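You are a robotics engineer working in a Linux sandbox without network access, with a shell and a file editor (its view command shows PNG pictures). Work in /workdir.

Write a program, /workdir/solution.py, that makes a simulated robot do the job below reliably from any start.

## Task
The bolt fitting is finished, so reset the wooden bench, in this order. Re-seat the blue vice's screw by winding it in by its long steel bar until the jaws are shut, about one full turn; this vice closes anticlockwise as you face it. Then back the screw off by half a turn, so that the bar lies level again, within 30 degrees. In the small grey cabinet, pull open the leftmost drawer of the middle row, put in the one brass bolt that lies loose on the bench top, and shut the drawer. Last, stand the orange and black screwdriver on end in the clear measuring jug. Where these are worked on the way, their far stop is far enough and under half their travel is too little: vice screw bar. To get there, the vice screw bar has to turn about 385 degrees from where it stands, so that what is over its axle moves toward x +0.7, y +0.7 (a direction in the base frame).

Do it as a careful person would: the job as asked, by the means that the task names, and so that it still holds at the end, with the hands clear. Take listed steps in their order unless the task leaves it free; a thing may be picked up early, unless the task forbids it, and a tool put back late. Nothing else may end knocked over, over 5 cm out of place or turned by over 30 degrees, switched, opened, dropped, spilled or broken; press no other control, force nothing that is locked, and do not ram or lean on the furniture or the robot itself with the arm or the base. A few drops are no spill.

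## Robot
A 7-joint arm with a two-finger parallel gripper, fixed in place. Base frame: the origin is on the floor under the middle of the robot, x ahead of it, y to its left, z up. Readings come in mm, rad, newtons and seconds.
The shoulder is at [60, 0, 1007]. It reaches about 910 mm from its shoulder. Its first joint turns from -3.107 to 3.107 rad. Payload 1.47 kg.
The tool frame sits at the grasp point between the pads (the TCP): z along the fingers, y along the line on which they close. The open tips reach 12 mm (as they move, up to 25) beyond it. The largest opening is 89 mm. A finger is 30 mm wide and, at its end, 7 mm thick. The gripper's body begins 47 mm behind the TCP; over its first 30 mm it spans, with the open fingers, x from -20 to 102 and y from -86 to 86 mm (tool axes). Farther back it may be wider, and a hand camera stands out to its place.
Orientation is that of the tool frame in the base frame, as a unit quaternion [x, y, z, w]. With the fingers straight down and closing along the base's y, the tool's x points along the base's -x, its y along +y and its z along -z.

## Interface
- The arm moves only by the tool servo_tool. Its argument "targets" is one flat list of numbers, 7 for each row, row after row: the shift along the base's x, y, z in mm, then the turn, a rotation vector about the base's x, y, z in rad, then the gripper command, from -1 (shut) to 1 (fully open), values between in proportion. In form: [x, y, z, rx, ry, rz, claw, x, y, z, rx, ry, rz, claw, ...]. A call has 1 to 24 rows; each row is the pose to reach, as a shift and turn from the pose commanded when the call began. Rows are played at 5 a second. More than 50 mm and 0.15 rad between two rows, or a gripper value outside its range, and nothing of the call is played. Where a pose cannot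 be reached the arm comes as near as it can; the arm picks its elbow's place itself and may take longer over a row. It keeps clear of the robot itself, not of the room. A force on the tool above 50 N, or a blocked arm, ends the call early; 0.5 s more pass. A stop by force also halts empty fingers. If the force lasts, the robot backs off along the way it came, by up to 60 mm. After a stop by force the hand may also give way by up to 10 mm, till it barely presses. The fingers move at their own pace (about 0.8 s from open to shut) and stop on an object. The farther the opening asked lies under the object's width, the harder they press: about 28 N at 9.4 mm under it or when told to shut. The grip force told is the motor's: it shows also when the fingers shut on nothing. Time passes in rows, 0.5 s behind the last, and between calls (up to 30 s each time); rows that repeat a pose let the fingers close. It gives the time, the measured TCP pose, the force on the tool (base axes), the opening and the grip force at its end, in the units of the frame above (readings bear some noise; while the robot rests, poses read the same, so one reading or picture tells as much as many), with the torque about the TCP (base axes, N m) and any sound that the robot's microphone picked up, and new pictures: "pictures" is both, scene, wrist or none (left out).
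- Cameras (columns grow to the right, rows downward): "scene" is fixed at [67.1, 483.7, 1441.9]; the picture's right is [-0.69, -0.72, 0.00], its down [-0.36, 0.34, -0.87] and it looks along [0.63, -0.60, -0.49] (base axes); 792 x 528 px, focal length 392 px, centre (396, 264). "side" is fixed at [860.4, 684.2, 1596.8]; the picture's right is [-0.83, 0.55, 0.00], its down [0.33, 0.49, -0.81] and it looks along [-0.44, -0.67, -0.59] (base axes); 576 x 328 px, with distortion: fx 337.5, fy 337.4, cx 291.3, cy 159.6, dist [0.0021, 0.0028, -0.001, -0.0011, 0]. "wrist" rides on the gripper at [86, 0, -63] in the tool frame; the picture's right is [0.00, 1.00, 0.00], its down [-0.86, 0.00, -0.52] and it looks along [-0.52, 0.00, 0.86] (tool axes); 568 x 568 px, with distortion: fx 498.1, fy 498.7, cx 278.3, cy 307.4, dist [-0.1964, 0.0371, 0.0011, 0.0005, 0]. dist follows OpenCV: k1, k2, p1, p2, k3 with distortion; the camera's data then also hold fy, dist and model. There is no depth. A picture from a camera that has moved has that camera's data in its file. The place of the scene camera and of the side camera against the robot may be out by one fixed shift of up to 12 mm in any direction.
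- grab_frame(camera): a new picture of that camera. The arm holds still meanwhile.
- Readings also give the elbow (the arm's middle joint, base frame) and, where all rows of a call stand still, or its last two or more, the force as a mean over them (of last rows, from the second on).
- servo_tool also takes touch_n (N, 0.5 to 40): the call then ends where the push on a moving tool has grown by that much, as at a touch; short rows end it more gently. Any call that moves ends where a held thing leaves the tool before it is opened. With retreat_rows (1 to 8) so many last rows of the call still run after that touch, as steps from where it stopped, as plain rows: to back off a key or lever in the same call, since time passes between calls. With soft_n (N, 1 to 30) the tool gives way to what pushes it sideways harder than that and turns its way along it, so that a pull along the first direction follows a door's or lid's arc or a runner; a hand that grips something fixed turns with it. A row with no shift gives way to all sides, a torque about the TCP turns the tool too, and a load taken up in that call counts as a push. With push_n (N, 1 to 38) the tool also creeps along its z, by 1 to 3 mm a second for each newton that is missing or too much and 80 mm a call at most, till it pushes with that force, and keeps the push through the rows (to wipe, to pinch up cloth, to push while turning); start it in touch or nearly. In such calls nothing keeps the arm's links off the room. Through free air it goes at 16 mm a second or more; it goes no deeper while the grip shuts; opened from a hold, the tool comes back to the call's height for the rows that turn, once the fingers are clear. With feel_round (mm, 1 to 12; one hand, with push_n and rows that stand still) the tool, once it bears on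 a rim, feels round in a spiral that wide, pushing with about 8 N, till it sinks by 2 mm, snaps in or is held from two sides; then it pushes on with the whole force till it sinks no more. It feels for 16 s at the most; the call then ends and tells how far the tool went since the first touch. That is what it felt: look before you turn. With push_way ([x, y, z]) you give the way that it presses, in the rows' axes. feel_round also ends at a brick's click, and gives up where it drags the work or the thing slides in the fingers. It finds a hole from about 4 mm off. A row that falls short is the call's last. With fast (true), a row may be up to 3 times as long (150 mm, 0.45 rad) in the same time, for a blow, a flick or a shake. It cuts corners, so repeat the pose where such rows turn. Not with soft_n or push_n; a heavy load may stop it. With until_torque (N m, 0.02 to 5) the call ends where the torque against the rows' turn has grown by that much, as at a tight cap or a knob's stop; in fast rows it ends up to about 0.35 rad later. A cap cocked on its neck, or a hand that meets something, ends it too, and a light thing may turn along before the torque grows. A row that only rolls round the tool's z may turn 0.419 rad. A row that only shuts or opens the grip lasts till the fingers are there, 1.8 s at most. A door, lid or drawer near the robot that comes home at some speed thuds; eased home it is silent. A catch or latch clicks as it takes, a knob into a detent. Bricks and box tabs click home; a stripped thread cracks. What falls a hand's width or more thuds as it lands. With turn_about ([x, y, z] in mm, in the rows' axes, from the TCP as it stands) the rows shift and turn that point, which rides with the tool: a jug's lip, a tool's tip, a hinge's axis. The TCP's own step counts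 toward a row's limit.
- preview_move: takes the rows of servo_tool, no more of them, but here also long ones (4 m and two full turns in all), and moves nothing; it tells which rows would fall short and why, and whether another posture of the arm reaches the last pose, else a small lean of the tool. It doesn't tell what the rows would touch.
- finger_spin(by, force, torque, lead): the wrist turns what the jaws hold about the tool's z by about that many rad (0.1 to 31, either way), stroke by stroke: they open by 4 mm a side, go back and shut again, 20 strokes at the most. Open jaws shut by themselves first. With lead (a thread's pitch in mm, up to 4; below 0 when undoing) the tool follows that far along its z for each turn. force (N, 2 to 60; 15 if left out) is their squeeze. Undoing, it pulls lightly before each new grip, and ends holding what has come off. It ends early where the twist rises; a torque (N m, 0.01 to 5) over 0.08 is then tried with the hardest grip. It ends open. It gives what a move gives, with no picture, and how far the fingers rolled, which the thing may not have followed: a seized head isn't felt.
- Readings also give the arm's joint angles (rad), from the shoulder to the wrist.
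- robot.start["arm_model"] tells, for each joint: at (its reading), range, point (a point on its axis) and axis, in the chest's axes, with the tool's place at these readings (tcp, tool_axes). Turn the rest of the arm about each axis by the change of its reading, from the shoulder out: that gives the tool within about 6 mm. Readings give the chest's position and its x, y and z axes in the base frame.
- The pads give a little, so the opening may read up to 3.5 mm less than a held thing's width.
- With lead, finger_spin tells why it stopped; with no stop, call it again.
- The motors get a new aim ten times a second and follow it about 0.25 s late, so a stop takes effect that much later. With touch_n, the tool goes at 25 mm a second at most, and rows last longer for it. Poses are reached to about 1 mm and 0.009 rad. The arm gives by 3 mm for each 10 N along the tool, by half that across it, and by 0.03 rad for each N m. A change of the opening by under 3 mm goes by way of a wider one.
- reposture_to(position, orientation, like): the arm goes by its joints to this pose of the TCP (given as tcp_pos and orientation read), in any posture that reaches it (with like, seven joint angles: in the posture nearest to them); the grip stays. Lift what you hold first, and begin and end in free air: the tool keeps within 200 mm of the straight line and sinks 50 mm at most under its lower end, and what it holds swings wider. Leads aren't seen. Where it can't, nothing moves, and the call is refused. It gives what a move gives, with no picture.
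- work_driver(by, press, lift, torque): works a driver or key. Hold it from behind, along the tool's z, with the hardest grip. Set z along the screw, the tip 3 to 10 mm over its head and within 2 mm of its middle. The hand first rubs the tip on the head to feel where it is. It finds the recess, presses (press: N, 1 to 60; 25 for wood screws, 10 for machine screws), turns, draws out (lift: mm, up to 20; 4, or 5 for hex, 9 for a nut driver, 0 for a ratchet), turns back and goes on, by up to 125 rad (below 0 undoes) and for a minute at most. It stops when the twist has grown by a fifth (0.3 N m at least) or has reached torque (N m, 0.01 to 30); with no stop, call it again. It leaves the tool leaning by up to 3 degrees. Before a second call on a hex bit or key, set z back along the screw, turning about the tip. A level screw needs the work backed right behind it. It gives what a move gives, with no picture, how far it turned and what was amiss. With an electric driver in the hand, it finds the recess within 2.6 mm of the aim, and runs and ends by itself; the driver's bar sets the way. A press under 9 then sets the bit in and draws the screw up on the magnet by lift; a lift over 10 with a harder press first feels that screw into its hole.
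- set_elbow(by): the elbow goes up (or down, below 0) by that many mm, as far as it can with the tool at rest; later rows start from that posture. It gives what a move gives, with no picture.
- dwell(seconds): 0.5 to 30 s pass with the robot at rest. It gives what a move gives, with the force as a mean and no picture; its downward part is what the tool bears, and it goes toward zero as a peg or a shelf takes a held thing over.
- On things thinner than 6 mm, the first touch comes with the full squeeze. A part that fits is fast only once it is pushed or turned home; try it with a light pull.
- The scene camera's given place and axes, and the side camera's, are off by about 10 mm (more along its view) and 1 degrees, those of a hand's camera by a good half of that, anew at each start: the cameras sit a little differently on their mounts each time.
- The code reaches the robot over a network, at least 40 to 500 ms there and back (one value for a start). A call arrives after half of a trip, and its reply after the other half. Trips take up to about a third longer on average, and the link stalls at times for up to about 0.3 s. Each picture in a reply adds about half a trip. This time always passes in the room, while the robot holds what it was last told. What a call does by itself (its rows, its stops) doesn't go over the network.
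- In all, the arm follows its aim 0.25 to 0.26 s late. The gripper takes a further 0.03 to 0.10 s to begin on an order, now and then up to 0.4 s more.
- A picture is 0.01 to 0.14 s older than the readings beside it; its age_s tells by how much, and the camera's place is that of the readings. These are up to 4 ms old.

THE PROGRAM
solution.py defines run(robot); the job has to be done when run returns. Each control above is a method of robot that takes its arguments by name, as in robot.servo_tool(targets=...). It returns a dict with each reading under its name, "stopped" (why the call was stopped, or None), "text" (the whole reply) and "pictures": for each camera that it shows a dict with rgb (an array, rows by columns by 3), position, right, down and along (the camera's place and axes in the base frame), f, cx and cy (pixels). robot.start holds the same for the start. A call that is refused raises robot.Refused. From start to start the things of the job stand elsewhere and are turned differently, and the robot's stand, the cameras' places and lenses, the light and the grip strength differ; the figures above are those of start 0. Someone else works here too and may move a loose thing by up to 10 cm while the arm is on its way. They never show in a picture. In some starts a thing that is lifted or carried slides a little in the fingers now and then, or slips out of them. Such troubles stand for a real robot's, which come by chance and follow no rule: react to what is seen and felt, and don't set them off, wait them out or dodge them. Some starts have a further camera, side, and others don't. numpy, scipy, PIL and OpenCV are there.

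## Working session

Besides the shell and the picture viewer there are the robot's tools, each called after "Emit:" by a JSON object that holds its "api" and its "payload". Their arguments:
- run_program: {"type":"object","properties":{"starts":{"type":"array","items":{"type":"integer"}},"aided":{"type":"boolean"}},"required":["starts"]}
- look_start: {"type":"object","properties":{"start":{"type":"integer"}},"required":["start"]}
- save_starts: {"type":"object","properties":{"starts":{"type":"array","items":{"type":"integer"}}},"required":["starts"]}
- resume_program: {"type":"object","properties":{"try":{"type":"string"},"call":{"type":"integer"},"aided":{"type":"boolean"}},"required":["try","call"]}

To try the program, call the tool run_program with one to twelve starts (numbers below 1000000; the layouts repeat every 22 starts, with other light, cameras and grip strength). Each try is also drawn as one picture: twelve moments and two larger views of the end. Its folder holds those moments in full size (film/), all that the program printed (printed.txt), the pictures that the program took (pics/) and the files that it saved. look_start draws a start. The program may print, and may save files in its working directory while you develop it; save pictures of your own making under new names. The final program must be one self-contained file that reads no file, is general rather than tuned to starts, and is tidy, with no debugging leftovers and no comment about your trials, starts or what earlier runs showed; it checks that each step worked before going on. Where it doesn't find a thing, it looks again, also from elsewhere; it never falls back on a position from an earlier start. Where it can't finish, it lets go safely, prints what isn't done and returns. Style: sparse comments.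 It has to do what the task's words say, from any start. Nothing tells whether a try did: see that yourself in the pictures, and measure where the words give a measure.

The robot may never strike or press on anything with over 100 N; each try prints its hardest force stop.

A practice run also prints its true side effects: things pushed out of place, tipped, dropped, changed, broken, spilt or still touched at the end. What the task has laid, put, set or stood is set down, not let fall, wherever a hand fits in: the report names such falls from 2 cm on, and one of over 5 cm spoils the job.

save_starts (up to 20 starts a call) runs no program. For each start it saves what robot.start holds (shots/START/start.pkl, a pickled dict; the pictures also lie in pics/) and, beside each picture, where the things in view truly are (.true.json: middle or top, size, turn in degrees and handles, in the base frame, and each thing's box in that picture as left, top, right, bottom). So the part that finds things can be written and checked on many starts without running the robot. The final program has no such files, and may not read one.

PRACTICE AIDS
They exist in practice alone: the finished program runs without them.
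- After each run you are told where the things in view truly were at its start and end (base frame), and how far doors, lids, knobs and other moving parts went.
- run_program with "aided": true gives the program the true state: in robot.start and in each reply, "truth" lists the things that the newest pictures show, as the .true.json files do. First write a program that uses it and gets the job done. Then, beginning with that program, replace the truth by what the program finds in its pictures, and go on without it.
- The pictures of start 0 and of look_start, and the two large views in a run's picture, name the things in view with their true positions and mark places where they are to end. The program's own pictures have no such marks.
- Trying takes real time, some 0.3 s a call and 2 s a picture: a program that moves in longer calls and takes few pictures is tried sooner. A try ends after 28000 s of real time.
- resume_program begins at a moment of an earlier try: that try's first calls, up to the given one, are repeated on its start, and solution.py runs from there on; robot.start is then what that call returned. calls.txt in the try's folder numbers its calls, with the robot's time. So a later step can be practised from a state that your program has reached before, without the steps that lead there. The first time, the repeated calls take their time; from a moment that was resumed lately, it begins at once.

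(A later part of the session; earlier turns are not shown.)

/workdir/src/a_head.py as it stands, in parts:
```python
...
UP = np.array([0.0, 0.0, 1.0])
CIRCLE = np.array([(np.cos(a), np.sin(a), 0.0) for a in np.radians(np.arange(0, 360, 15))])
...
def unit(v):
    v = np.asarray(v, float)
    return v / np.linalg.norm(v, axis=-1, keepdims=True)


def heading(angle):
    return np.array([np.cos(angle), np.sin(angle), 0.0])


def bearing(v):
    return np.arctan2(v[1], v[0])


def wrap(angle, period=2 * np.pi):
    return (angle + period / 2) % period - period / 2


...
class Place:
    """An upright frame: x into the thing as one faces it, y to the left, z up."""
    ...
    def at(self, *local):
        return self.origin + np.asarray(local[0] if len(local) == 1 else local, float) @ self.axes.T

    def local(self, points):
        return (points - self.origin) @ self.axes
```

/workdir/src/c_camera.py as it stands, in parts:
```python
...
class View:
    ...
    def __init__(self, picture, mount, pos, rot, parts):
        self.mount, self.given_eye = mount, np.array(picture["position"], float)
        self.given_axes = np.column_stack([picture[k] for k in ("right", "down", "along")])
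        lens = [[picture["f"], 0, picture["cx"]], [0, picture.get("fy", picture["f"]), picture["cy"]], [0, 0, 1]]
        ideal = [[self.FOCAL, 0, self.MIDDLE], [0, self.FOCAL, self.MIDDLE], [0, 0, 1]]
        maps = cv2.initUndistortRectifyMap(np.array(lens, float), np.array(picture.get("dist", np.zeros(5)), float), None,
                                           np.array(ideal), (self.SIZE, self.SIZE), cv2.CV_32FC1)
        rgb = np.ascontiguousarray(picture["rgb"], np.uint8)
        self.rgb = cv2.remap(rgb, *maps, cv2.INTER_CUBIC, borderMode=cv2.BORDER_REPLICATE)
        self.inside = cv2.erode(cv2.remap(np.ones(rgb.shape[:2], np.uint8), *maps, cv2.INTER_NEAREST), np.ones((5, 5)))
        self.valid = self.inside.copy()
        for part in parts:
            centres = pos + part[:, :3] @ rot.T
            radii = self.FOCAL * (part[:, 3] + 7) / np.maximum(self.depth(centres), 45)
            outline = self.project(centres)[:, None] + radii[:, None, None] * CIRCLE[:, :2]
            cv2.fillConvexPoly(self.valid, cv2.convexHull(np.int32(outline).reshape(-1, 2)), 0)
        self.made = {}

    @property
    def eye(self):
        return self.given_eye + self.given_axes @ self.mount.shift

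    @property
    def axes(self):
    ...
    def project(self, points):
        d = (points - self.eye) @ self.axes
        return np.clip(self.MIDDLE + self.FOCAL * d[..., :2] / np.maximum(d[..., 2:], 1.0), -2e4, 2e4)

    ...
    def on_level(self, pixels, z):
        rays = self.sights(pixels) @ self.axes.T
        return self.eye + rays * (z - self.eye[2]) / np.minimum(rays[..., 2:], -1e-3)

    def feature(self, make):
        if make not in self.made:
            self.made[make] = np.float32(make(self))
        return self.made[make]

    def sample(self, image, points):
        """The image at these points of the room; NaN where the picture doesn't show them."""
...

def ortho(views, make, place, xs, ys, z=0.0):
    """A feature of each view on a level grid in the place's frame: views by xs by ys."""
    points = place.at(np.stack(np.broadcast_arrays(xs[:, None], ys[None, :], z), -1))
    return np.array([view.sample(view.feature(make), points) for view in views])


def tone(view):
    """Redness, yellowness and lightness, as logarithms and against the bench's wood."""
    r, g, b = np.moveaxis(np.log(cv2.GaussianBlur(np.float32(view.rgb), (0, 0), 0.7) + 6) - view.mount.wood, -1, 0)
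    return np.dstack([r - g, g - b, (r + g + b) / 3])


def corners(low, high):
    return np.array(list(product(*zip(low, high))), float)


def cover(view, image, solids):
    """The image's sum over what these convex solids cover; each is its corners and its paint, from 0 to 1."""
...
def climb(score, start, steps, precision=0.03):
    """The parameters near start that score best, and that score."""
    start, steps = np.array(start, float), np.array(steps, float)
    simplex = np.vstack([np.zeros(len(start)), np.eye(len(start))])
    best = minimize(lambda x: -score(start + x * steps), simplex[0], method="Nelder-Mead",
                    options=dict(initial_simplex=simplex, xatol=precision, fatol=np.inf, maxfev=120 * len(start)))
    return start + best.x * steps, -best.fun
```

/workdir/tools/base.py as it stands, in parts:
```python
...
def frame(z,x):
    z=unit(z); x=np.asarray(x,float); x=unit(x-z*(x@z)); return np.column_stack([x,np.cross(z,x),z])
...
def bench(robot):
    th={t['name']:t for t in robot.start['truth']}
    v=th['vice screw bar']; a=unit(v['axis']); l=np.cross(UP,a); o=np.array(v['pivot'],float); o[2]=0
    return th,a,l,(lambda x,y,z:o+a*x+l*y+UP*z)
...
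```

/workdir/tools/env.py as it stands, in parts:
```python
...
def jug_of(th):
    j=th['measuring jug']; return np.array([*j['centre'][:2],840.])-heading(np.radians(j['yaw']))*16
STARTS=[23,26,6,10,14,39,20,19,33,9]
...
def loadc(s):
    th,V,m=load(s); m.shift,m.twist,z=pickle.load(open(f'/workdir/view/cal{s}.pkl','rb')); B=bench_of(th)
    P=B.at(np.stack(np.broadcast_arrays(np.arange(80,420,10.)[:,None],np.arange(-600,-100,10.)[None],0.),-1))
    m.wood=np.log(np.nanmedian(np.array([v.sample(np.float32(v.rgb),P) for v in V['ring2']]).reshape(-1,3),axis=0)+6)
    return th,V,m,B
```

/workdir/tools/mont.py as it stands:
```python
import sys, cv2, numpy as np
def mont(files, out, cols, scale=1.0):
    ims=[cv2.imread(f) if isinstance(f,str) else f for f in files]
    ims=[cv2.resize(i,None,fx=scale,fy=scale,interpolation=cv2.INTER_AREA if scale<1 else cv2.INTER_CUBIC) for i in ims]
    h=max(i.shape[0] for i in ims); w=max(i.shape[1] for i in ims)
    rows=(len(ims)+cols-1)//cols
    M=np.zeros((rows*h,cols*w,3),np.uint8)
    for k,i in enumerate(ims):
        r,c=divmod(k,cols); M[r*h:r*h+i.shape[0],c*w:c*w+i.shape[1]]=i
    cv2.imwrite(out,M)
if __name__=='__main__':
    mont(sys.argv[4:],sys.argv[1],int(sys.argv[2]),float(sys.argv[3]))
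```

View /workdir/view/m1.png

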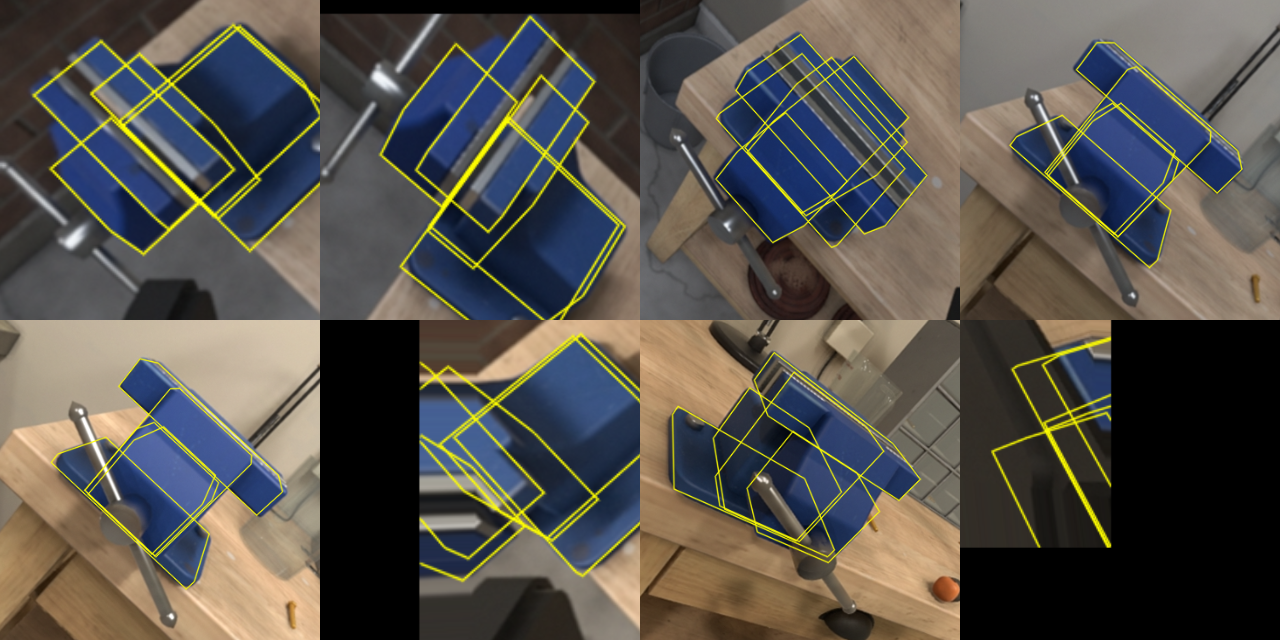

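```bash
cd /workdir; cat > /tmp/t2.py <<'E'
exec(open('/workdir/tools/env.py').read())
def blue(v):
    t=v.feature(tone); return np.clip((-(t[...,0]+t[...,1])-0.75)/0.15,-1,1)*v.valid
def slate(v):
    t=v.feature(tone); c=-(t[...,0]+t[...,1]); return np.clip(np.minimum(np.minimum(c-0.3,0.62-c)/0.05,(t[...,2]+0.8)/.1),-1,1)*v.valid
D=[];E=[]
for s in (26,20,1,39,14):
    th,V,m,B=loadc(s); D+=[(v,B) for v in V['ring2']+V['vice']+V['ring1'][:2]]; E+=[(v,B) for v in V['ring2']+V['cab']+V['ring1']]
def opt(f,X):
    best=f(X)
    for step in (6,3,3,1.5,1.5,.7):
        for i in np.ndindex(X.shape):
            for sg in (1,-1):
                for k in range(5):
                    Y=X.copy(); Y[i]+=sg*step; sc=f(Y)
                    if sc>best+3: best,X=sc,Y
                    else: break
    print(X.round(1),best); return X
X=np.array([[4,57,35,33,93],[32,90,69,100,124],[58,182,81,4,14],[58,175,38,6,70],[60,103,43,6,120],[50,72,69,122,124]],float)
def solids(X,B): return [(B.at(corners((a0,-w,z0),(a1,w,z1))),int(k<5)) for k,(a0,a1,w,z0,z1) in enumerate(X)]
opt(lambda X: sum(cover(v,v.feature(blue),solids(X,B)) for v,B in D),X)
X=opt(lambda X: sum(cover(v,v.feature(slate),[(B.at(corners(*X)),1)]) for v,B in E),np.array([[432,-716,0],[600,-322,294.]]))
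ls,zs=np.arange(-300,-740,-1.),np.arange(320,-20,-1.)
ims=[]
for a in (428,432):
  for grp in (slice(0,4),slice(4,6)):
    A=[]
    for s in (26,20,1,39,14):
        th,V,m,B=loadc(s); P=B.at(np.stack(np.broadcast_arrays(a,ls[None],zs[:,None]),-1))
        A+=[v.sample(v.feature(tone),P)[...,2] for v in (V['ring2']+V['cab'])[grp]]
    im=cv2.cvtColor(np.uint8(np.clip(np.nan_to_num(np.nanmean(A,0))*300+200,0,255)),8); im=cv2.resize(im,None,fx=1.4,fy=1.4); ims.append(im)
    if a==432:
        M=np.nanmean(A,0); p=np.nanmean(M[50:290],0); q=np.nanmean(M[:,40:200],1)
        from scipy.signal import find_peaks
        print('l dark',ls[find_peaks(-p,prominence=.04)[0]],'light',ls[find_peaks(p,prominence=.04)[0]]); print('z dark',zs[find_peaks(-q,prominence=.04)[0]],'light',zs[find_peaks(q,prominence=.04)[0]])
mont(ims,'/workdir/view/m1.png',2,1)
E
time python /tmp/t2.py 2>&1 | grep -v -i "warn\|nanmean"
```

```text
[[  4.   46.5  35.   32.3  90. ]
 [ 32.   90.   69.7 100.  124.7]
 [ 58.7 182.   81.7   3.3  12.5]
 [ 67.  175.7  38.    6.   70. ]
 [ 66.  100.7  43.    6.  120. ]
 [ 50.   72.   80.2 125.7 127. ]] 535731.4774509803
[[ 432.8 -717.5    3.7]
 [ 588.8 -322.8  300.7]] 2252154.2057368257
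l dark [-330. -419. -428. -515. -525. -612. -622. -709.] light [-323. -352. -424. -473. -521. -561. -619. -650. -718.]
z dark [293. 205. 195. 186. 108.  88.  10.] light [300. 250. 200. 192. 149. 102.  47.]
l dark [-319. -330. -419. -426. -515. -523. -612. -621. -709.] light [-323. -353. -423. -451. -520. -604. -617. -640. -716.]
z dark [292. 237. 204. 195. 107.  98.  75.  10.   2.] light [306. 252. 212. 200. 150. 103.  95.  47.   6.]
real	0m23.176s
user	0m26.652s
sys	0m2.068s
```

View /workdir/view/m1.png

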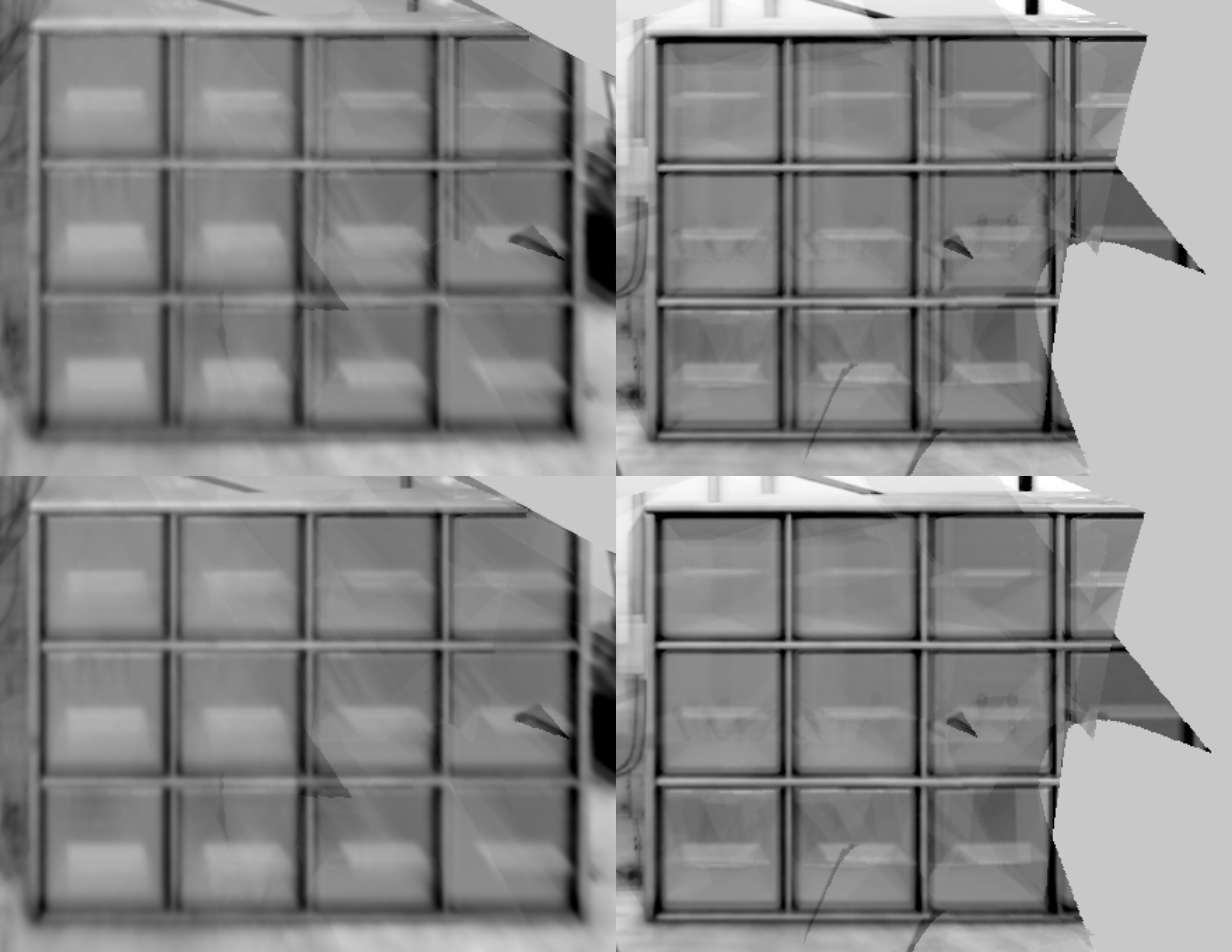

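```bash
cd /workdir; cat > /tmp/t3.py <<'E'
exec(open('/workdir/tools/env.py').read())
import warnings; warnings.simplefilter('ignore')
A={k:[] for k in ('sd','bolt','jug','rim','side')}
def rgbf(v): return np.exp(np.log(np.float32(v.rgb)+6)-v.mount.wood)
for s in (26,20,1,39,14,23,6,33):
    th,V,m,B=loadc(s)
    sd=th['cross screwdriver']; c=np.array(sd['centre'],float); S=Place([*c[:2],840],bearing(c-sd['handles'][0]))
    A['sd']+=list(ortho(V['sd']+V['ring2'][1:2],rgbf,S,np.arange(-120,120,.5),np.arange(-40,40,.5),15))
    if 'brass bolt' in th: A['bolt']+=list(ortho(V['bolt'],rgbf,Place([*th['brass bolt']['centre'][:2],840],B.yaw),np.arange(-40,40,.2),np.arange(-20,20,.2),4))
    J=Place(jug_of(th),np.radians(th['measuring jug']['yaw']))
    A['jug']+=list(ortho(V['jug']+V['ring2'],rgbf,J,np.arange(-120,120,.5),np.arange(-80,80,.5),5))
    A['rim']+=list(ortho(V['jug']+V['ring2'],rgbf,J,np.arange(-120,120,.5),np.arange(-80,80,.5),145))
    P=J.at(np.stack(np.broadcast_arrays(np.arange(-120,120,.5)[:,None],0,np.arange(160,-20,-.5)[None]),-1))
    A['side']+=[v.sample(v.feature(rgbf),P) for v in V['jug']+V['ring2'] if abs(unit(J.at(0,0,70)-v.eye)@J.y)>.4]
    print(s,th['measuring jug']['yaw']-np.degrees(B.yaw).round())
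ims=[]
for k in A:
    M=np.nanmedian(A[k],0).transpose(1,0,2)
    im=np.uint8(np.clip(np.nan_to_num(M*[160,140,115]*1.0),0,255))[...,::-1].copy()
    if k in('jug','rim','side'):
        L=np.log(M); d=L[...,2]-L[...,0]; ims.append(cv2.applyColorMap(np.uint8(np.clip(np.nan_to_num(d)*1200+60,0,255)),2)); ims[-1][:4,::20]=255
        if k=='jug':
            yy,xx=np.mgrid[:M.shape[0],:M.shape[1]]; r=np.hypot(xx*.5-120,yy*.5-80).round().astype(int); print([(i,round(float(np.nanmean(L[r==i])),2),round(float(np.nanmean(d[r==i])),2)) for i in range(34,58,2)])
    im[:4,::20]=255; ims.append(im)
mont(ims,'/workdir/view/m1.png',3,1)
E
time python /tmp/t3.py 2>&1 | grep -v -i "warn\|nanmean"
```

```text
26 0.0
20 0.0
1 179.0
39 0.0
14 0.0
23 179.0
6 -1.0
33 0.0
[(34, -0.19, 0.11), (36, -0.2, 0.11), (38, -0.23, 0.12), (40, -0.24, 0.12), (42, -0.21, 0.12), (44, -0.17, 0.13), (46, -0.16, 0.12), (48, -0.15, 0.1), (50, -0.13, 0.08), (52, -0.13, 0.05), (54, -0.12, 0.04), (56, -0.11, 0.03)]
real	0m12.661s
user	0m13.099s
sys	0m1.692s
```

View /workdir/view/m1.png

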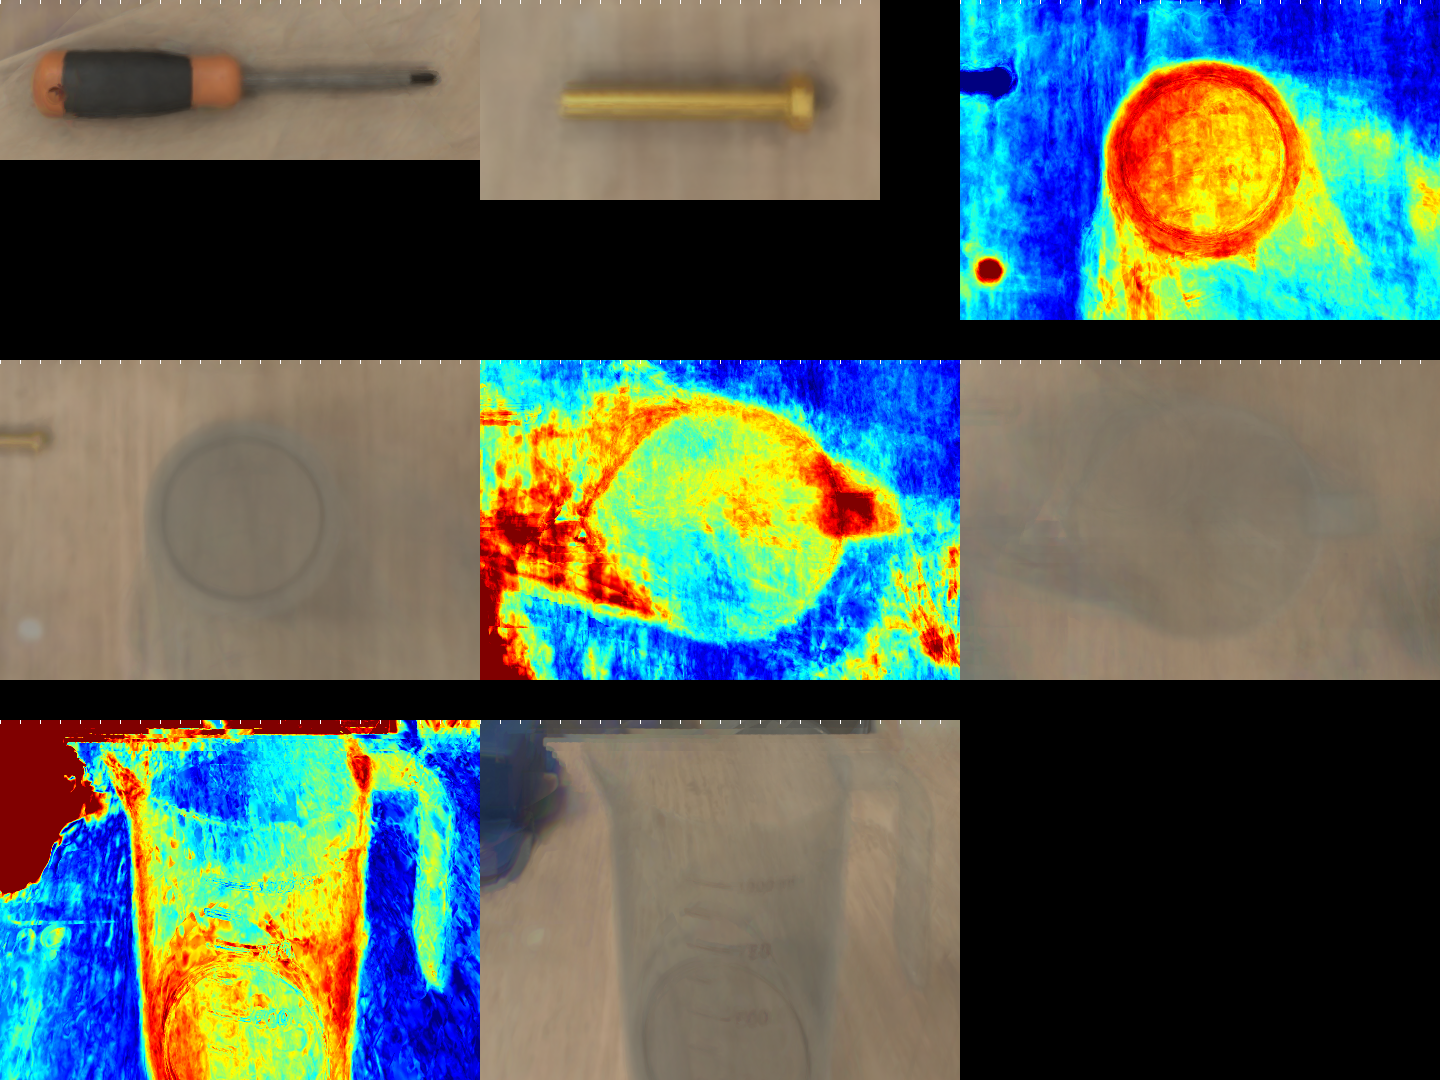

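```bash
cd /workdir; python - <<'E'
s=open('src/c_camera.py').read()
s=s.replace('''            cv2.fillConvexPoly(self.valid, cv2.convexHull(np.int32(outline).reshape(-1, 2)), 0)
        self.made = {}
''','''            cv2.fillConvexPoly(self.valid, cv2.convexHull(np.int32(outline).reshape(-1, 2)), 0)
        self.made = {}

    def hide(self, solid):
        if (self.depth(solid) > 20).any():
            cv2.fillConvexPoly(self.valid, cv2.convexHull(np.int32(self.project(solid))), 0)
        self.made = {}
''')
s=s.replace("self.inside = cv2.erode","self.valid = cv2.erode").replace("        self.valid = self.inside.copy()\n","")
i=s.index('def ortho('); j=s.index('def tone(')
s=s[:i]+s[j:]
s+='''

def seen_mean(views, make, points):
    """A feature's mean over the views that show each point; 0 where none does."""
    values = np.array([view.sample(view.feature(make), points) for view in views])
    return np.nansum(values, axis=0) / np.maximum(np.isfinite(values).sum(axis=0), 1)


def grid(xs, ys, zs):
    return np.stack(np.meshgrid(xs, ys, zs, indexing="ij"), -1).astype(float)
'''
open('src/c_camera.py','w').write(s)
E
cat > src/d_things.py <<'E'


# ---------------------------------------------------------------- finding things

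def ramp(x, view):
    return np.clip(x, -1, 1) * view.valid


def coolness(view):
    return -view.feature(tone)[..., :2].sum(axis=-1)


def blue(view):
    return ramp((view.feature(coolness) - 0.75) / 0.15, view)


def slate(view):
    cool, light = view.feature(coolness), view.feature(tone)[..., 2]
    return ramp(np.minimum(np.minimum(cool - 0.3, 0.62 - cool) / 0.05, (light + 0.8) / 0.1), view)


def brass(view):
    red, yellow = view.feature(tone)[..., 0], view.feature(tone)[..., 1]
    return ramp((yellow - 0.8 * np.maximum(red, 0) - 0.14) / 0.12, view)


def orange(view):
    red, yellow, light = np.moveaxis(view.feature(tone), -1, 0)
    return ramp(np.minimum(np.minimum(red - 0.13, yellow + 0.02) / 0.08, (light + 0.9) / 0.15), view)


def black(view):
    return ramp(np.minimum((-0.35 - view.feature(tone)[..., 2]) / 0.2, (view.feature(coolness) - 0.1) / 0.08), view)


def steel(view):
    return ramp((view.feature(coolness) - 0.09) / 0.07, view)


def haze(view):
    """Wood seen through clear plastic is a little greyer; what is no wood at all counts for nothing."""
    cool, light = view.feature(coolness), view.feature(tone)[..., 2]
    other = np.uint8((cv2.blur(cool, (3, 3)) > 0.21) | (cv2.blur(cool, (3, 3)) < -0.15) | (light < -0.8))
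    return ramp((cool - 0.035) / 0.06, view) * (1 - cv2.dilate(other, np.ones((5, 5))))


def lightness(view):
    return view.feature(tone)[..., 2]


def visible(view):
    return view.valid


def rod(x0, r0, x1, r1, z):
    return np.vstack([CIRCLE[::2, ::-1] * r + (x, 0, z) for x, r in ((x0, r0), (x1, r1))])


class Shape:
    """A thing's look: for each colour feature, convex solids in the thing's own frame with their paint."""

    def __init__(self, *layers):
        self.layers = layers

    def score(self, views, place, make=None):
        return sum(cover(view, view.feature(make or own), [(place.at(points), paint) for points, paint in solids])
                   for view in views for own, solids in self.layers)

    def fit(self, views, place, step, precision=0.03):
        """The best place near this one, and the share of the shape's outline that has the right colour there."""
        def placed(x):
            return Place([x[0], x[1], place.origin[2]], x[2])

        x, score = climb(lambda x: self.score(views, placed(x)), [*place.origin[:2], place.yaw],
                         [step, step, step / 100], precision)
        return placed(x), score / max(self.score(views, placed(x), visible), 100.0)


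VICE = Shape((blue, [(corners((x0, -y, z0), (x1, y, z1)), paint) for x0, x1, y, z0, z1, paint in (
    (4, 47, 35, 32, 90, 1), (32, 90, 70, 100, 125, 1), (59, 182, 82, 3, 13, 1), (67, 176, 38, 6, 70, 1),
    (66, 101, 43, 6, 120, 1), (50, 72, 75, 125, 127, 0))]))
SCREW_HEIGHT, BAR_X, BAR_HALF, SCREW_PITCH, BENCH_EDGE = 46.0, -16.0, 82.0, 6.0, 58.0

CABINET_SIZE = (0, -197.5, 3), (156, 197.5, 301)
CABINET = Shape((slate, [(corners(*CABINET_SIZE), 1)]))
DRAWER_Y, DRAWER_FLOOR, DRAWER_TOP, TAB_HEIGHT, TAB_WIDTH = 145.5, 109.0, 192.0, 154.0, 56.0

BOLT = Shape((brass, [(rod(-24.5, 3.3, 24.5, 3.3, 4), 1)]))
DRIVER_AXIS, DRIVER_TIP, DRIVER_BUTT = 15.0, 101.0, -103.0
DRIVER = Shape((orange, [(rod(-102, 11, -88, 16, DRIVER_AXIS), 1), (rod(-25, 13, -1, 12, DRIVER_AXIS), 1),
                         (rod(-84, 17, -29, 14, DRIVER_AXIS), 0)]),
               (black, [(rod(-86, 16, -27, 13, DRIVER_AXIS), 1)]),
               (steel, [(rod(4, 3.5, DRIVER_TIP, 3.5, DRIVER_AXIS), 1)]))
JUG_FOOT, JUG_RIM, JUG_HEIGHT, JUG_RING, JUG_FLOOR = 48.0, 60.0, 145.0, 39.5, 5.0
JUG_BODY = np.vstack([CIRCLE * JUG_FOOT, CIRCLE * JUG_RIM + UP * JUG_HEIGHT])
JUG_HANDLE = [corners((60, -11, 126), (96, 11, 143)), corners((88, -11, 28), (102, 11, 132))]


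def find_fixed(views, shape, middle, top, yaws):
    """Looks for the shape round the largest patches of its colour; middle is the shape's own."""
    make, patches = shape.layers[0][0], []
    for view in views:
        mask = cv2.morphologyEx(np.uint8(view.feature(make) > 0), cv2.MORPH_OPEN, np.ones((5, 5)))
        _, _, stats, centres = cv2.connectedComponentsWithStats(mask)
        for area, spot in zip(stats[1:, 4], view.on_level(centres[1:], top + middle[2])):
            if area > 400 and view.depth(spot) < 1200:
                patches.append((area * view.depth(spot) ** 2, spot))
    trials = [Place(spot - Place([0, 0, 0], yaw).at(middle), yaw)
              for _, spot in sorted(patches, key=lambda p: -p[0])[:4] for yaw in bearing_choices(spot, yaws)]
    trials = sorted(trials, key=lambda place: -shape.score(views, place))[:4]
    fits = [shape.fit(views, place, 25, 0.1) for place in trials]
    fits = [place for place, share in fits if share > 0.45]
    return max(fits, key=lambda place: shape.score(views, place), default=None)


def bearing_choices(spot, spread):
    return bearing(spot) + np.radians(np.arange(-spread, spread + 1, 20))


def find_vice(views, top):
    return find_fixed(views, VICE, (85, 0, 65), top, 120)


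def find_cabinet(views, top):
    return find_fixed(views, CABINET, (40, 0, 170), top, 70)


def bar_angle(views, vice):
    """Degrees by which the bar's left end stands above level, and how clearly the views show it."""
    angles, radii = np.radians(np.arange(-90, 90, 1.5)), np.r_[-76:-21:3, 22:77:3]
    along = np.cos(angles)[:, None] * vice.y + np.sin(angles)[:, None] * UP
    best = np.zeros(len(angles))
    for depth, side in product((BAR_X, BAR_X + 3, BAR_X + 6), (-2, 0, 2)):
        line = vice.at(depth, side, SCREW_HEIGHT) + radii[:, None] * along[:, None]
        contrasts = []
        for view in views:
            across = unit(np.cross(along[:, None], line - view.eye))
            t = [view.sample(view.feature(tone), line + across * d) * [3, 3, 1] for d in (-7, -2.5, 2.5, 7)]
            edges = np.minimum(np.linalg.norm(t[0] - t[1], axis=-1), np.linalg.norm(t[2] - t[3], axis=-1))
            contrasts.append(np.nan_to_num(np.minimum(edges, 0.3)).mean(axis=1))
        best = np.maximum(best, np.mean(contrasts, axis=0))
    peak = np.argmax(cv2.blur(np.tile(best, 3)[None], (3, 1))[0, len(best):2 * len(best)])
    others = np.abs(wrap(angles - angles[peak], np.pi)) > 0.25
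    return np.degrees(angles[peak]), best[peak] / max(best[others].max(), 0.02)


class Area:
    """A patch of the bench top, as a grid in the bench's frame."""
    STEP = 2.0

    def __init__(self, bench, low, high):
        self.bench = bench
        self.flat = grid(np.arange(low[0], high[0], self.STEP), np.arange(low[1], high[1], self.STEP), [0])[:, :, 0]

    def layer(self, views, make, z):
        return np.float32(seen_mean(views, make, self.bench.at(self.flat + UP * z)))

    def kernel(self, reach, yaw=0.0):
        ticks = np.arange(-(reach // self.STEP), reach // self.STEP + 1) * self.STEP
        return np.moveaxis(Place([0, 0, 0], yaw).local(grid(ticks, ticks, [0])[:, :, 0])[..., :2], -1, 0)

    @staticmethod
    def mean_over(layer, mask):
        return cv2.filter2D(layer, -1, np.float32(mask) / mask.sum(), borderType=cv2.BORDER_CONSTANT)

    def best(self, scores, yaws=(0.0,)):
        k, i, j = np.unravel_index(np.argmax(scores), np.shape(scores))
        return Place(self.bench.at(self.flat[i, j]), self.bench.yaw + yaws[k]), scores[k][i, j]


def find_bolt(views, area):
    layer, yaws, scores = (np.maximum(area.layer(views, brass, 4), -1) + 1) / 2, np.radians(np.arange(0, 180, 10)), []
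    layer *= area.layer(views, visible, 4) > 0
    for yaw in yaws:
        x, y = np.abs(area.kernel(50, yaw))
        around = (x < 44) & (y < 16) & ((x > 30) | (y > 8))
        scores.append(area.mean_over(layer, (x < 23) & (y < 3)) - 3 * area.mean_over(layer, around))
    place, score = area.best(scores, yaws)
    return BOLT.fit(views, place, 2, 0.1)[0] if score > 0.25 else None


def find_driver(views, area):
    oranges, blacks, steels = (np.maximum(area.layer(views, make, DRIVER_AXIS), 0) for make in (orange, black, steel))
    yaws, scores = np.radians(np.arange(0, 360, 8)), []
    for yaw in yaws:
        x, y = area.kernel(106, yaw)

        def part(layer, x0, x1, half):
            return area.mean_over(layer, (x > x0) & (x < x1) & (np.abs(y) < half))

        handle = np.cbrt(np.maximum(part(oranges, -101, -89, 10), 0) * np.maximum(part(oranges, -23, -3, 9), 0)
                         * np.maximum(part(blacks, -82, -32, 10), 0))
        scores.append(handle * (1 + 0.5 * part(steels, 8, 95, 4)))
    place, score = area.best(scores, yaws)
    if score < 0.25:
        return None
    ends = [DRIVER.fit(views, start, 4, 0.05) for start in (place, Place(place.at(DRIVER_BUTT, 0, 0), place.yaw + np.pi))]
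    place, share = max(ends, key=lambda fit: fit[1])
    return place if share > 0.3 else None


def ring_darkness(views, foot):
    rings = foot + UP * JUG_FLOOR + np.array([-3.5, 0, 3.5])[:, None, None] * FINE_CIRCLE + JUG_RING * FINE_CIRCLE
    light = np.array([view.sample(view.feature(lightness), rings) for view in views])
    dip = np.clip((light[:, 0] + light[:, 2]) / 2 - light[:, 1], -0.08, 0.08)
    return np.nansum(dip) / max(np.isfinite(dip).sum(), 0.6 * len(FINE_CIRCLE))


def find_jug(views, area):
    """The jug's foot, turned toward its handle."""
    light, hazy = area.layer(views, lightness, JUG_FLOOR), area.layer(views, haze, JUG_FLOOR)
    dips = np.clip(cv2.GaussianBlur(light, (0, 0), 2) - light, -0.025, 0.025) / 0.025
    r = np.hypot(*area.kernel(70))
    scores = area.mean_over(dips, np.abs(r - JUG_RING) < 1.3) + 0.5 * area.mean_over(hazy, r < JUG_FOOT) \
        - 0.3 * area.mean_over(hazy, (r > JUG_FOOT + 3) & (r < 68))
    fits = []
    for _ in range(3):
        foot = area.best([scores])[0].origin
        scores[np.linalg.norm(area.bench.at(area.flat) - foot, axis=-1) < 12] = -9
        xy, dark = climb(lambda xy: ring_darkness(views, np.r_[xy, foot[2]]), foot[:2], [2, 2], 0.1)
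        body = [(np.r_[xy, foot[2]] + JUG_BODY, 1)]
        share = np.divide(*(sum(cover(v, v.feature(make), body) for v in views) + 1 for make in (haze, visible)))
        fits.append((dark + 0.03 * share, dark, share, np.r_[xy, foot[2]]))
    _, dark, share, foot = max(fits, key=lambda fit: fit[0])
    find_jug.debug = [np.round(f[1:3], 3) for f in fits]
    if dark < 0.012 or share < 0.05:
        return None

    def handle(place):
        solids = [(place.at(part), 1) for part in JUG_HANDLE] + [(foot + JUG_BODY, 0)]
        return np.divide(*(sum(cover(v, v.feature(make), solids) for v in views) + pad
                           for make, pad in ((haze, 0), (visible, 500))))

    return max((Place(foot, yaw) for yaw in np.radians(np.arange(0, 360, 10))), key=handle)


def dark_spread(view):
    return cv2.dilate(np.uint8(view.feature(tone)[..., 2] < -0.6), np.ones((13, 13)))


def find_tall(views, bench, low, high):
    """Points over the bench that look dark from everywhere, such as a lamp."""
    points = bench.at(grid(*(np.arange(a, b, 14.0) for a, b in zip(low, high)))).reshape(-1, 3)
    dark = np.array([view.sample(view.feature(dark_spread), points) for view in views])
    return points[((dark > 0.5).sum(axis=0) >= 2) & ~(dark <= 0.5).any(axis=0)]
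E
sed -i 's/^CIRCLE = .*/FINE_CIRCLE = np.array([(np.cos(a), np.sin(a), 0.0) for a in np.radians(np.arange(0, 360, 3))])\nCIRCLE = FINE_CIRCLE[::5]/' src/a_head.py
cat > /tmp/t4.py <<'E'
exec(open('/workdir/tools/env.py').read())
def err(p,T,per=2*np.pi): return None if p is None else (T.local(p.origin)[:2].round(1), round(np.degrees(wrap(p.yaw-T.yaw,per)),1))
for s in STARTS+[1]:
    th,V,m,B=loadc(s); t=time.time(); vs=V['ring1']+V['ring2']; C=Place(B.at(432,-520,0),B.yaw)
    v=find_vice(vs,840.5); c=find_cabinet(vs,840.5)
    o=[s,'vice',err(v,B),err(VICE.fit(vs+V['vice'],v,3)[0],B),'cab',err(c,C),err(CABINET.fit(vs+V['cab'],c,3)[0],C),round(time.time()-t,1),'bar',np.round(bar_angle(V['vice'][1:],v),1),np.round(bar_angle(V['vice'][:1],v),1)]
    print(*o)
E
time python /tmp/t4.py 2>&1 | grep -v -i "warn\|nanmean" | sed 's/np.float64//g; s/array//g'
```

```text
Traceback (most recent call last):
  File "/tmp/t4.py", line 6, in <module>
    o=[s,'vice',err(v,B),err(VICE.fit(vs+V['vice'],v,3)[0],B),'cab',err(c,C),err(CABINET.fit(vs+V['cab'],c,3)[0],C),round(time.time()-t,1),'bar',np.round(bar_angle(V['vice'][1:],v),1),np.round(bar_angle(V['vice'][:1],v),1)]
                             ~~~~~~~~^^^^^^^^^^^^^^^^^^
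  File "<string>", line 680, in fit
AttributeError: 'NoneType' object has no attribute 'origin'
real	0m3.949s
user	0m3.516s
sys	0m0.405s
```

```bash
cd /workdir; cat > /tmp/t5.py <<'E'
exec(open('/workdir/tools/env.py').read())
th,V,m,B=loadc(23); vs=V['ring1']+V['ring2']
print(VICE.score(vs,B),VICE.score(vs,B,visible)); p,s=VICE.fit(vs,B,25,.1); print(B.local(p.origin),s)
print([(round(VICE.score([v],B)),round(VICE.score([v],B,visible))) for v in vs])
for v in vs:
    mask = cv2.morphologyEx(np.uint8(v.feature(blue) > 0), cv2.MORPH_OPEN, np.ones((5, 5)))
    _, _, stats, centres = cv2.connectedComponentsWithStats(mask)
    for area, spot in zip(stats[1:, 4], v.on_level(centres[1:], 905)):
        if area>400: print(area,B.local(spot),v.depth(spot))
E
python /tmp/t5.py
```

```text
70517.39019607843 83365.6705882353
[-0.84  1.73  0.  ] 0.8476906807882393
[(14818, 16398), (9155, 11062), (0, 0), (0, 0), (0, 0), (9297, 10875), (7634, 9504), (11456, 13137), (18158, 22389)]
11126 [122.61   0.1   65.  ] 538.3780745854089
4930 [31.6  -0.22 65.  ] 511.2301008415336
10268 [124.79 -34.36  65.  ] 524.9825253487709
1619 [ 523.16 -842.75   65.  ] 757.7067954968916
2453 [ 523.28 -850.95   65.  ] 731.3587100675295
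7448 [114.5  -34.12  65.  ] 703.4334655111937
3017 [27.59 17.38 65.  ] 693.1917450791028
7879 [128.56 -32.33  65.  ] 606.0613782453283
733 [ 23.96 -38.59  65.  ] 580.2740747830485
9953 [126.82   0.08  65.  ] 545.7836552354855
2592 [ 35.55 -33.87  65.  ] 520.2966804558403
3022 [30.   24.71 65.  ] 459.3437910898062
17676 [115.85 -11.95  65.  ] 485.89205180815594
```

```bash
cd /workdir; python - <<'E'
s=open('src/d_things.py').read()
i=s.index('class Shape'); j=s.index('VICE = ')
s=s[:i]+'''class Shape:
    """A thing's look: for each colour feature, convex solids in the thing's own frame with their paint."""

    def __init__(self, *layers):
        self.layers = layers
        self.middle = np.vstack([points for _, solids in layers for points, _ in solids]).mean(axis=0)

    def score(self, views, place, make=None):
        return sum(cover(view, view.feature(make or own), [(place.at(points), paint) for points, paint in solids])
                   for view in views for own, solids in self.layers)

    def placed(self, x, y, yaw, top):
        return Place(np.array([x, y, top]) - Place([0, 0, 0], yaw).at(self.middle * [1, 1, 0]), yaw)

    def fit(self, views, place, step, precision=0.03):
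        """The best place near this one, and how well the colours agree there, from -1 to 1."""
        x, score = climb(lambda x: self.score(views, self.placed(*x, place.origin[2])),
                         [*place.at(self.middle)[:2], place.yaw], [step, step, step / 100], precision)
        place = self.placed(*x, place.origin[2])
        return place, score / max(self.score(views, place, visible), 100.0)

    def find(self, views, top, spread):
        """Looks round the largest patches of the shape's colour, turned by up to spread degrees from the robot."""
        patches = []
        for view in views:
            mask = np.uint8(cv2.blur(view.feature(self.layers[0][0]), (25, 25)) > -0.4) & (view.valid > 0)
            mask &= cv2.dilate(np.uint8(cv2.blur(view.feature(self.layers[0][0]), (5, 5)) > 0.5), np.ones((15, 15)))
            _, _, stats, centres = cv2.connectedComponentsWithStats(mask)
            for area, spot in zip(stats[1:, 4], view.on_level(centres[1:], top + self.middle[2])):
                if area > 600 and view.depth(spot) < 1200:
                    patches.append((area * view.depth(spot) ** 2, spot))
        spots = [spot for _, spot in sorted(patches, key=lambda p: -p[0])[:5]]
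        if not spots:
            return None
        trials = [max((self.placed(*spot[:2], bearing(spot) + np.radians(d), top) for spot in spots),
                      key=lambda place: self.score(views, place)) for d in range(-spread, spread + 1, 30)]
        fits = [self.fit(views, place, 30, 0.15) for place in trials]
        best = max(fits, key=lambda fit: self.score(views, fit[0]))[0]
        place, share = self.fit(views, best, 6, 0.05)
        return place if share > 0.5 else None


'''+s[j:]
i=s.index('def find_fixed'); j=s.index('def bar_angle')
s=s[:i]+s[j:]
open('src/d_things.py','w').write(s)
E
sed -i 's/find_vice(vs,840.5)/VICE.find(vs,840.5,105)/; s/find_cabinet(vs,840.5)/CABINET.find(vs,840.5,60)/' /tmp/t4.py
time python /tmp/t4.py 2>&1 | grep -v -i "warn\|nanmean" | sed 's/np.float64//g; s/array//g'
```

```text
23 vice (([-0.7,  0.2]), (-0.1)) (([-1. , -0.1]), (0.1)) cab (([-0.1, -1. ]), (0.2)) (([-0.8,  0.2]), (0.1)) 3.7 bar [25.5  1.4] [27.   1.1]
26 vice (([-0.2,  1.4]), (0.2)) (([-0.3,  0.8]), (0.2)) cab (([3.2, 1.7]), (0.3)) (([2.2, 1.8]), (0.3)) 3.4 bar [25.5  1.5] [27.   1.3]
6 vice (([-0.4,  1.4]), (0.1)) (([-0.4,  0.9]), (0.1)) cab (([2. , 1.2]), (0.2)) (([1.6, 2.2]), (0.1)) 3.6 bar [25.5  1.5] [27.   1.2]
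10 vice (([ 1.2, -0.6]), (0.1)) (([ 1.1, -0.7]), (0.1)) cab (([ 2.2, -0.9]), (-0.2)) (([ 1.9, -1.7]), (0.1)) 3.5 bar [25.5  1.4] [25.5  1.2]
14 vice (([-1.1, -0.2]), (0.2)) (([-1.4, -0.3]), (0.1)) cab (([ 0. , -0.4]), (-0.0)) (([-0.4, -2.7]), (-0.2)) 2.7 bar [25.5  1.5] [27.   1.2]
39 vice (([ 0.1, -0.6]), (0.1)) (([-0.1, -0.6]), (0.0)) cab (([ 0.6, -0.5]), (-0.2)) (([-0.1, -1.6]), (-0.3)) 3.4 bar [25.5  1.5] [27.   1.2]
20 vice (([ 0.9, -0.3]), (0.1)) (([ 0.6, -1.4]), (0.1)) cab (([ 1. , -1.5]), (-0.2)) (([ 0.6, -0.8]), (-0.3)) 2.5 bar [25.5  1.5] [25.5  1.1]
19 vice (([-1.7, -0.5]), (0.1)) (([-2.1, -0.6]), (0.2)) cab (([-1.1, -0.7]), (0.0)) (([-1.4, -1.8]), (-0.0)) 3.1 bar [25.5  1.5] [25.5  1.2]
33 vice (([0.4, 1. ]), (0.1)) (([0.2, 0.4]), (0.2)) cab (([2.2, 0.7]), (0.2)) (([1.8, 1.5]), (0.0)) 3.3 bar [25.5  1.4] [27.   1.2]
9 vice (([ 0.5, -1.8]), (0.2)) (([ 0.2, -1.5]), (0.1)) cab (([ 1.3, -1.4]), (-0.0)) (([ 0.7, -0.7]), (0.1)) 3.5 bar [25.5  1.4] [27.   1.2]
1 vice (([-0.1,  1.5]), (-0.0)) (([-0.2,  1.1]), (0.0)) cab (([ 1.2, -0.2]), (-0.2)) (([0.3, 1.8]), (-0.1)) 3.5 bar [25.5  1.4] [27.   1.2]
real	0m42.573s
user	0m42.215s
sys	0m1.211s
```

```bash
cd /workdir; cat > /tmp/t6.py <<'E'
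exec(open('/workdir/tools/env.py').read())
def err(p,T,per=2*np.pi): return None if p is None else np.r_[T.local(p.origin)[:2], np.degrees(wrap(p.yaw-T.yaw,per))].round(1)
for s in STARTS+[1]:
    th,V,m,B=loadc(s); t=time.time(); vs=V['ring1']+V['ring2']; C=Place(B.at(432,-520,0),B.yaw)
    tall=B.local(find_tall(vs,B,(100,-1100,130),(760,150,560)))
    lamp=tall[(tall[:,1]>-330)&(tall[:,0]<520)&(tall[:,2]>200)]
    for v in sum(V.values(),[]):
        v.hide(C.at(corners(*CABINET_SIZE))); [v.hide(B.at(p)) for p,_ in VICE.layers[0][1]]
    A=Area(B,(60,-900),(640,130))
    sd=th['cross screwdriver']; c=np.array(sd['centre'],float); S=Place([*c[:2],840],bearing(c-sd['handles'][0]))
    yaw=np.radians(th['measuring jug']['yaw']); J=Place(jug_of(th)+heading(yaw)*1.5,yaw); T=Place(B.at(197,-219,0),B.yaw)
    print(s,'bolt',err(find_bolt(vs,A),T,np.pi),err(find_bolt(V['bolt'],A),T,np.pi),'sd',err(find_driver(vs,A),S),err(find_driver(V['sd'],A),S),'lamp',len(tall),len(lamp),lamp.min(0).round(),lamp.max(0).round(),round(time.time()-t,1))
    o=[]
    for w in (vs,V['jug'][:1],V['jug'][1:]): o+=[err(find_jug(w,A),J),*find_jug.debug[:1],np.max(find_jug.debug,0)]
    print('   jug',*o,round(time.time()-t,1))
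E
time python /tmp/t6.py 2>&1 | grep -v -i "warn\|nanmean" | sed 's/np.float64//g; s/array//g; s/  */ /g'
```

```text
23 bolt [ 0.8 -0.9 -0.1] [ 0.2 -1.1 0.3] sd [ 0.3 -0.9 -0.5] [ 1. -0.6 -1.1] lamp 4032 935 [ 100. -316. 214.] [506. 76. 550.] 11.6
 jug None [ 0.04 -0.55] [0.04 0.58] [-13.1 8.7 -9. ] [0.01 0.66] [0.01 0.66] [-88.1 -61. 41. ] [0.02 0.41] [0.03 0.43] 13.3
26 bolt [2.4 0.9 0.8] [1.9 1. 0.5] sd [ 1. 1. -1.4] [-0.1 1.6 -0.9] lamp 2604 917 [ 100. -330. 228.] [520. 48. 550.] 10.9
 jug [-0.5 0.4 5. ] [0.04 0.54] [0.04 0.54] [0.7 0.9 5. ] [0.08 0.51] [0.08 0.51] [ 0.5 -1.6 45. ] [0.08 0.32] [0.08 0.32] 12.5
6 bolt [1.8 0.5 1. ] [1.3 0.3 0.2] sd [-0.3 -0.9 -0.6] [-0. -1.3 -0.8] lamp 3213 924 [ 100. -330. 214.] [520. 48. 550.] 10.8
 jug [ -0.2 -0.8 -124. ] [0.06 0.41] [0.06 0.41] [ -0.9 -0.2 176. ] [0.08 0.34] [0.08 0.34] [ 0.7 -3.1 126. ] [0.08 0.38] [0.08 0.38] 12.5
10 bolt [ 2.5 -1.5 0.9] [ 2.1 -1.7 -0. ] sd None [ 1.3 -2. -1.4] lamp 3082 1013 [ 100. -330. 214.] [520. 62. 550.] 9.8
 jug [-0.4 -2.4 5. ] [0.07 0.46] [0.07 0.46] [-0.1 -2. 5. ] [0.08 0.37] [0.08 0.37] [ -0.1 -4.6 115. ] [0.08 0.32] [0.08 0.38] 11.4
14 bolt [ 0.5 -0.8 -0.1] [ 0.1 -0.7 0.3] sd [-113. 1.6 178.8] [-0.8 -0.3 -0.2] lamp 3955 2023 [ 100. -316. 214.] [520. 146. 550.] 10.1
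 jug [-1. -1.2 5. ] [0.07 0.43] [0.07 0.43] [-1.4 -1.4 5. ] [0.08 0.32] [0.08 0.32] [ 0.2 -4.4 115. ] [0.07 0.23] [0.07 0.35] 11.5
39 bolt [ 1.4 -1.4 0.7] [ 0.9 -1.3 0.1] sd [-106.4 -2.1 -179.6] [ 1.2 -0.8 -1.1] lamp 2689 892 [ 100. -316. 214.] [506. 62. 550.] 10.7
 jug [-1.2 -1.5 0. ] [0.07 0.4 ] [0.07 0.4 ] [-0.5 -2. 0. ] [0.08 0.24] [0.08 0.24] [ -0.2 -4.5 120. ] [0.08 0.28] [0.08 0.36] 12.3
20 bolt [ 2.6 -1.8 1. ] [ 1.6 -2. 0.7] sd [-111.1 0.3 178.8] [-0.1 -1.6 -0.4] lamp 4582 1604 [ 100. -316. 214.] [506. 146. 550.] 10.5
 jug [-0.1 -2.7 0. ] [0.07 0.39] [0.07 0.39] [ 0.5 -2.5 0. ] [0.08 0.25] [0.08 0.25] [ 0.6 -5.4 120. ] [0.08 0.19] [0.08 0.4 ] 11.7
19 bolt [-0.3 -1.1 0.7] [-0.7 -0.9 0.4] sd [ 1.3 -1. -0.4] [ 1.6 -1.4 0.1] lamp 2960 1156 [ 100. -330. 214.] [520. 146. 550.] 9.9
 jug [-1.7 -1.6 5. ] [0.07 0.39] [0.07 0.39] [-2.3 -1.1 5. ] [0.08 0.31] [0.08 0.31] [ -1.6 -4.6 115. ] [0.08 0.27] [0.08 0.32] 11.4
33 bolt [ 2.2 -0.1 0.7] [ 2. -0.3 0.3] sd [ 0.9 -0. -1.5] [ 0.5 0.9 -0.9] lamp 2436 938 [ 100. -330. 228.] [520. 34. 550.] 10.2
 jug [-0.7 -0.4 5. ] [0.06 0.43] [0.06 0.43] [-0.5 0.2 5. ] [0.08 0.35] [0.08 0.35] [ 0.4 -3.4 95. ] [0.08 0.23] [0.08 0.23] 11.9
9 bolt [ 2.3 -2. 0.2] [ 1.8 -1.9 1. ] sd [ 1.2 -1. -2.3] [ 0.6 -1.4 -1.5] lamp 3563 1031 [ 100. -330. 214.] [520. 146. 550.] 9.8
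 jug [-0.9 -2.6 5. ] [0.07 0.45] [0.07 0.45] [-0.8 -1.7 5. ] [0.08 0.36] [0.08 0.36] [ 0.2 -5.1 95. ] [0.08 0.22] [0.08 0.23] 11.5
1 bolt [1.6 0.5 0.2] [ 1.6 0.3 -0.1] sd [-0.1 0.3 -1.3] [-0.3 0.3 -1.3] lamp 3562 944 [ 100. -316. 214.] [506. 104. 550.] 9.1
 jug None [0.01 0.57] [0.04 0.59] None [0.01 0.44] [0.01 0.47] [ -3.5 -11.8 -149. ] [0.01 0.42] [0.01 0.42] 10.4
real	2m14.664s
user	2m18.812s
sys	0m1.545s
```

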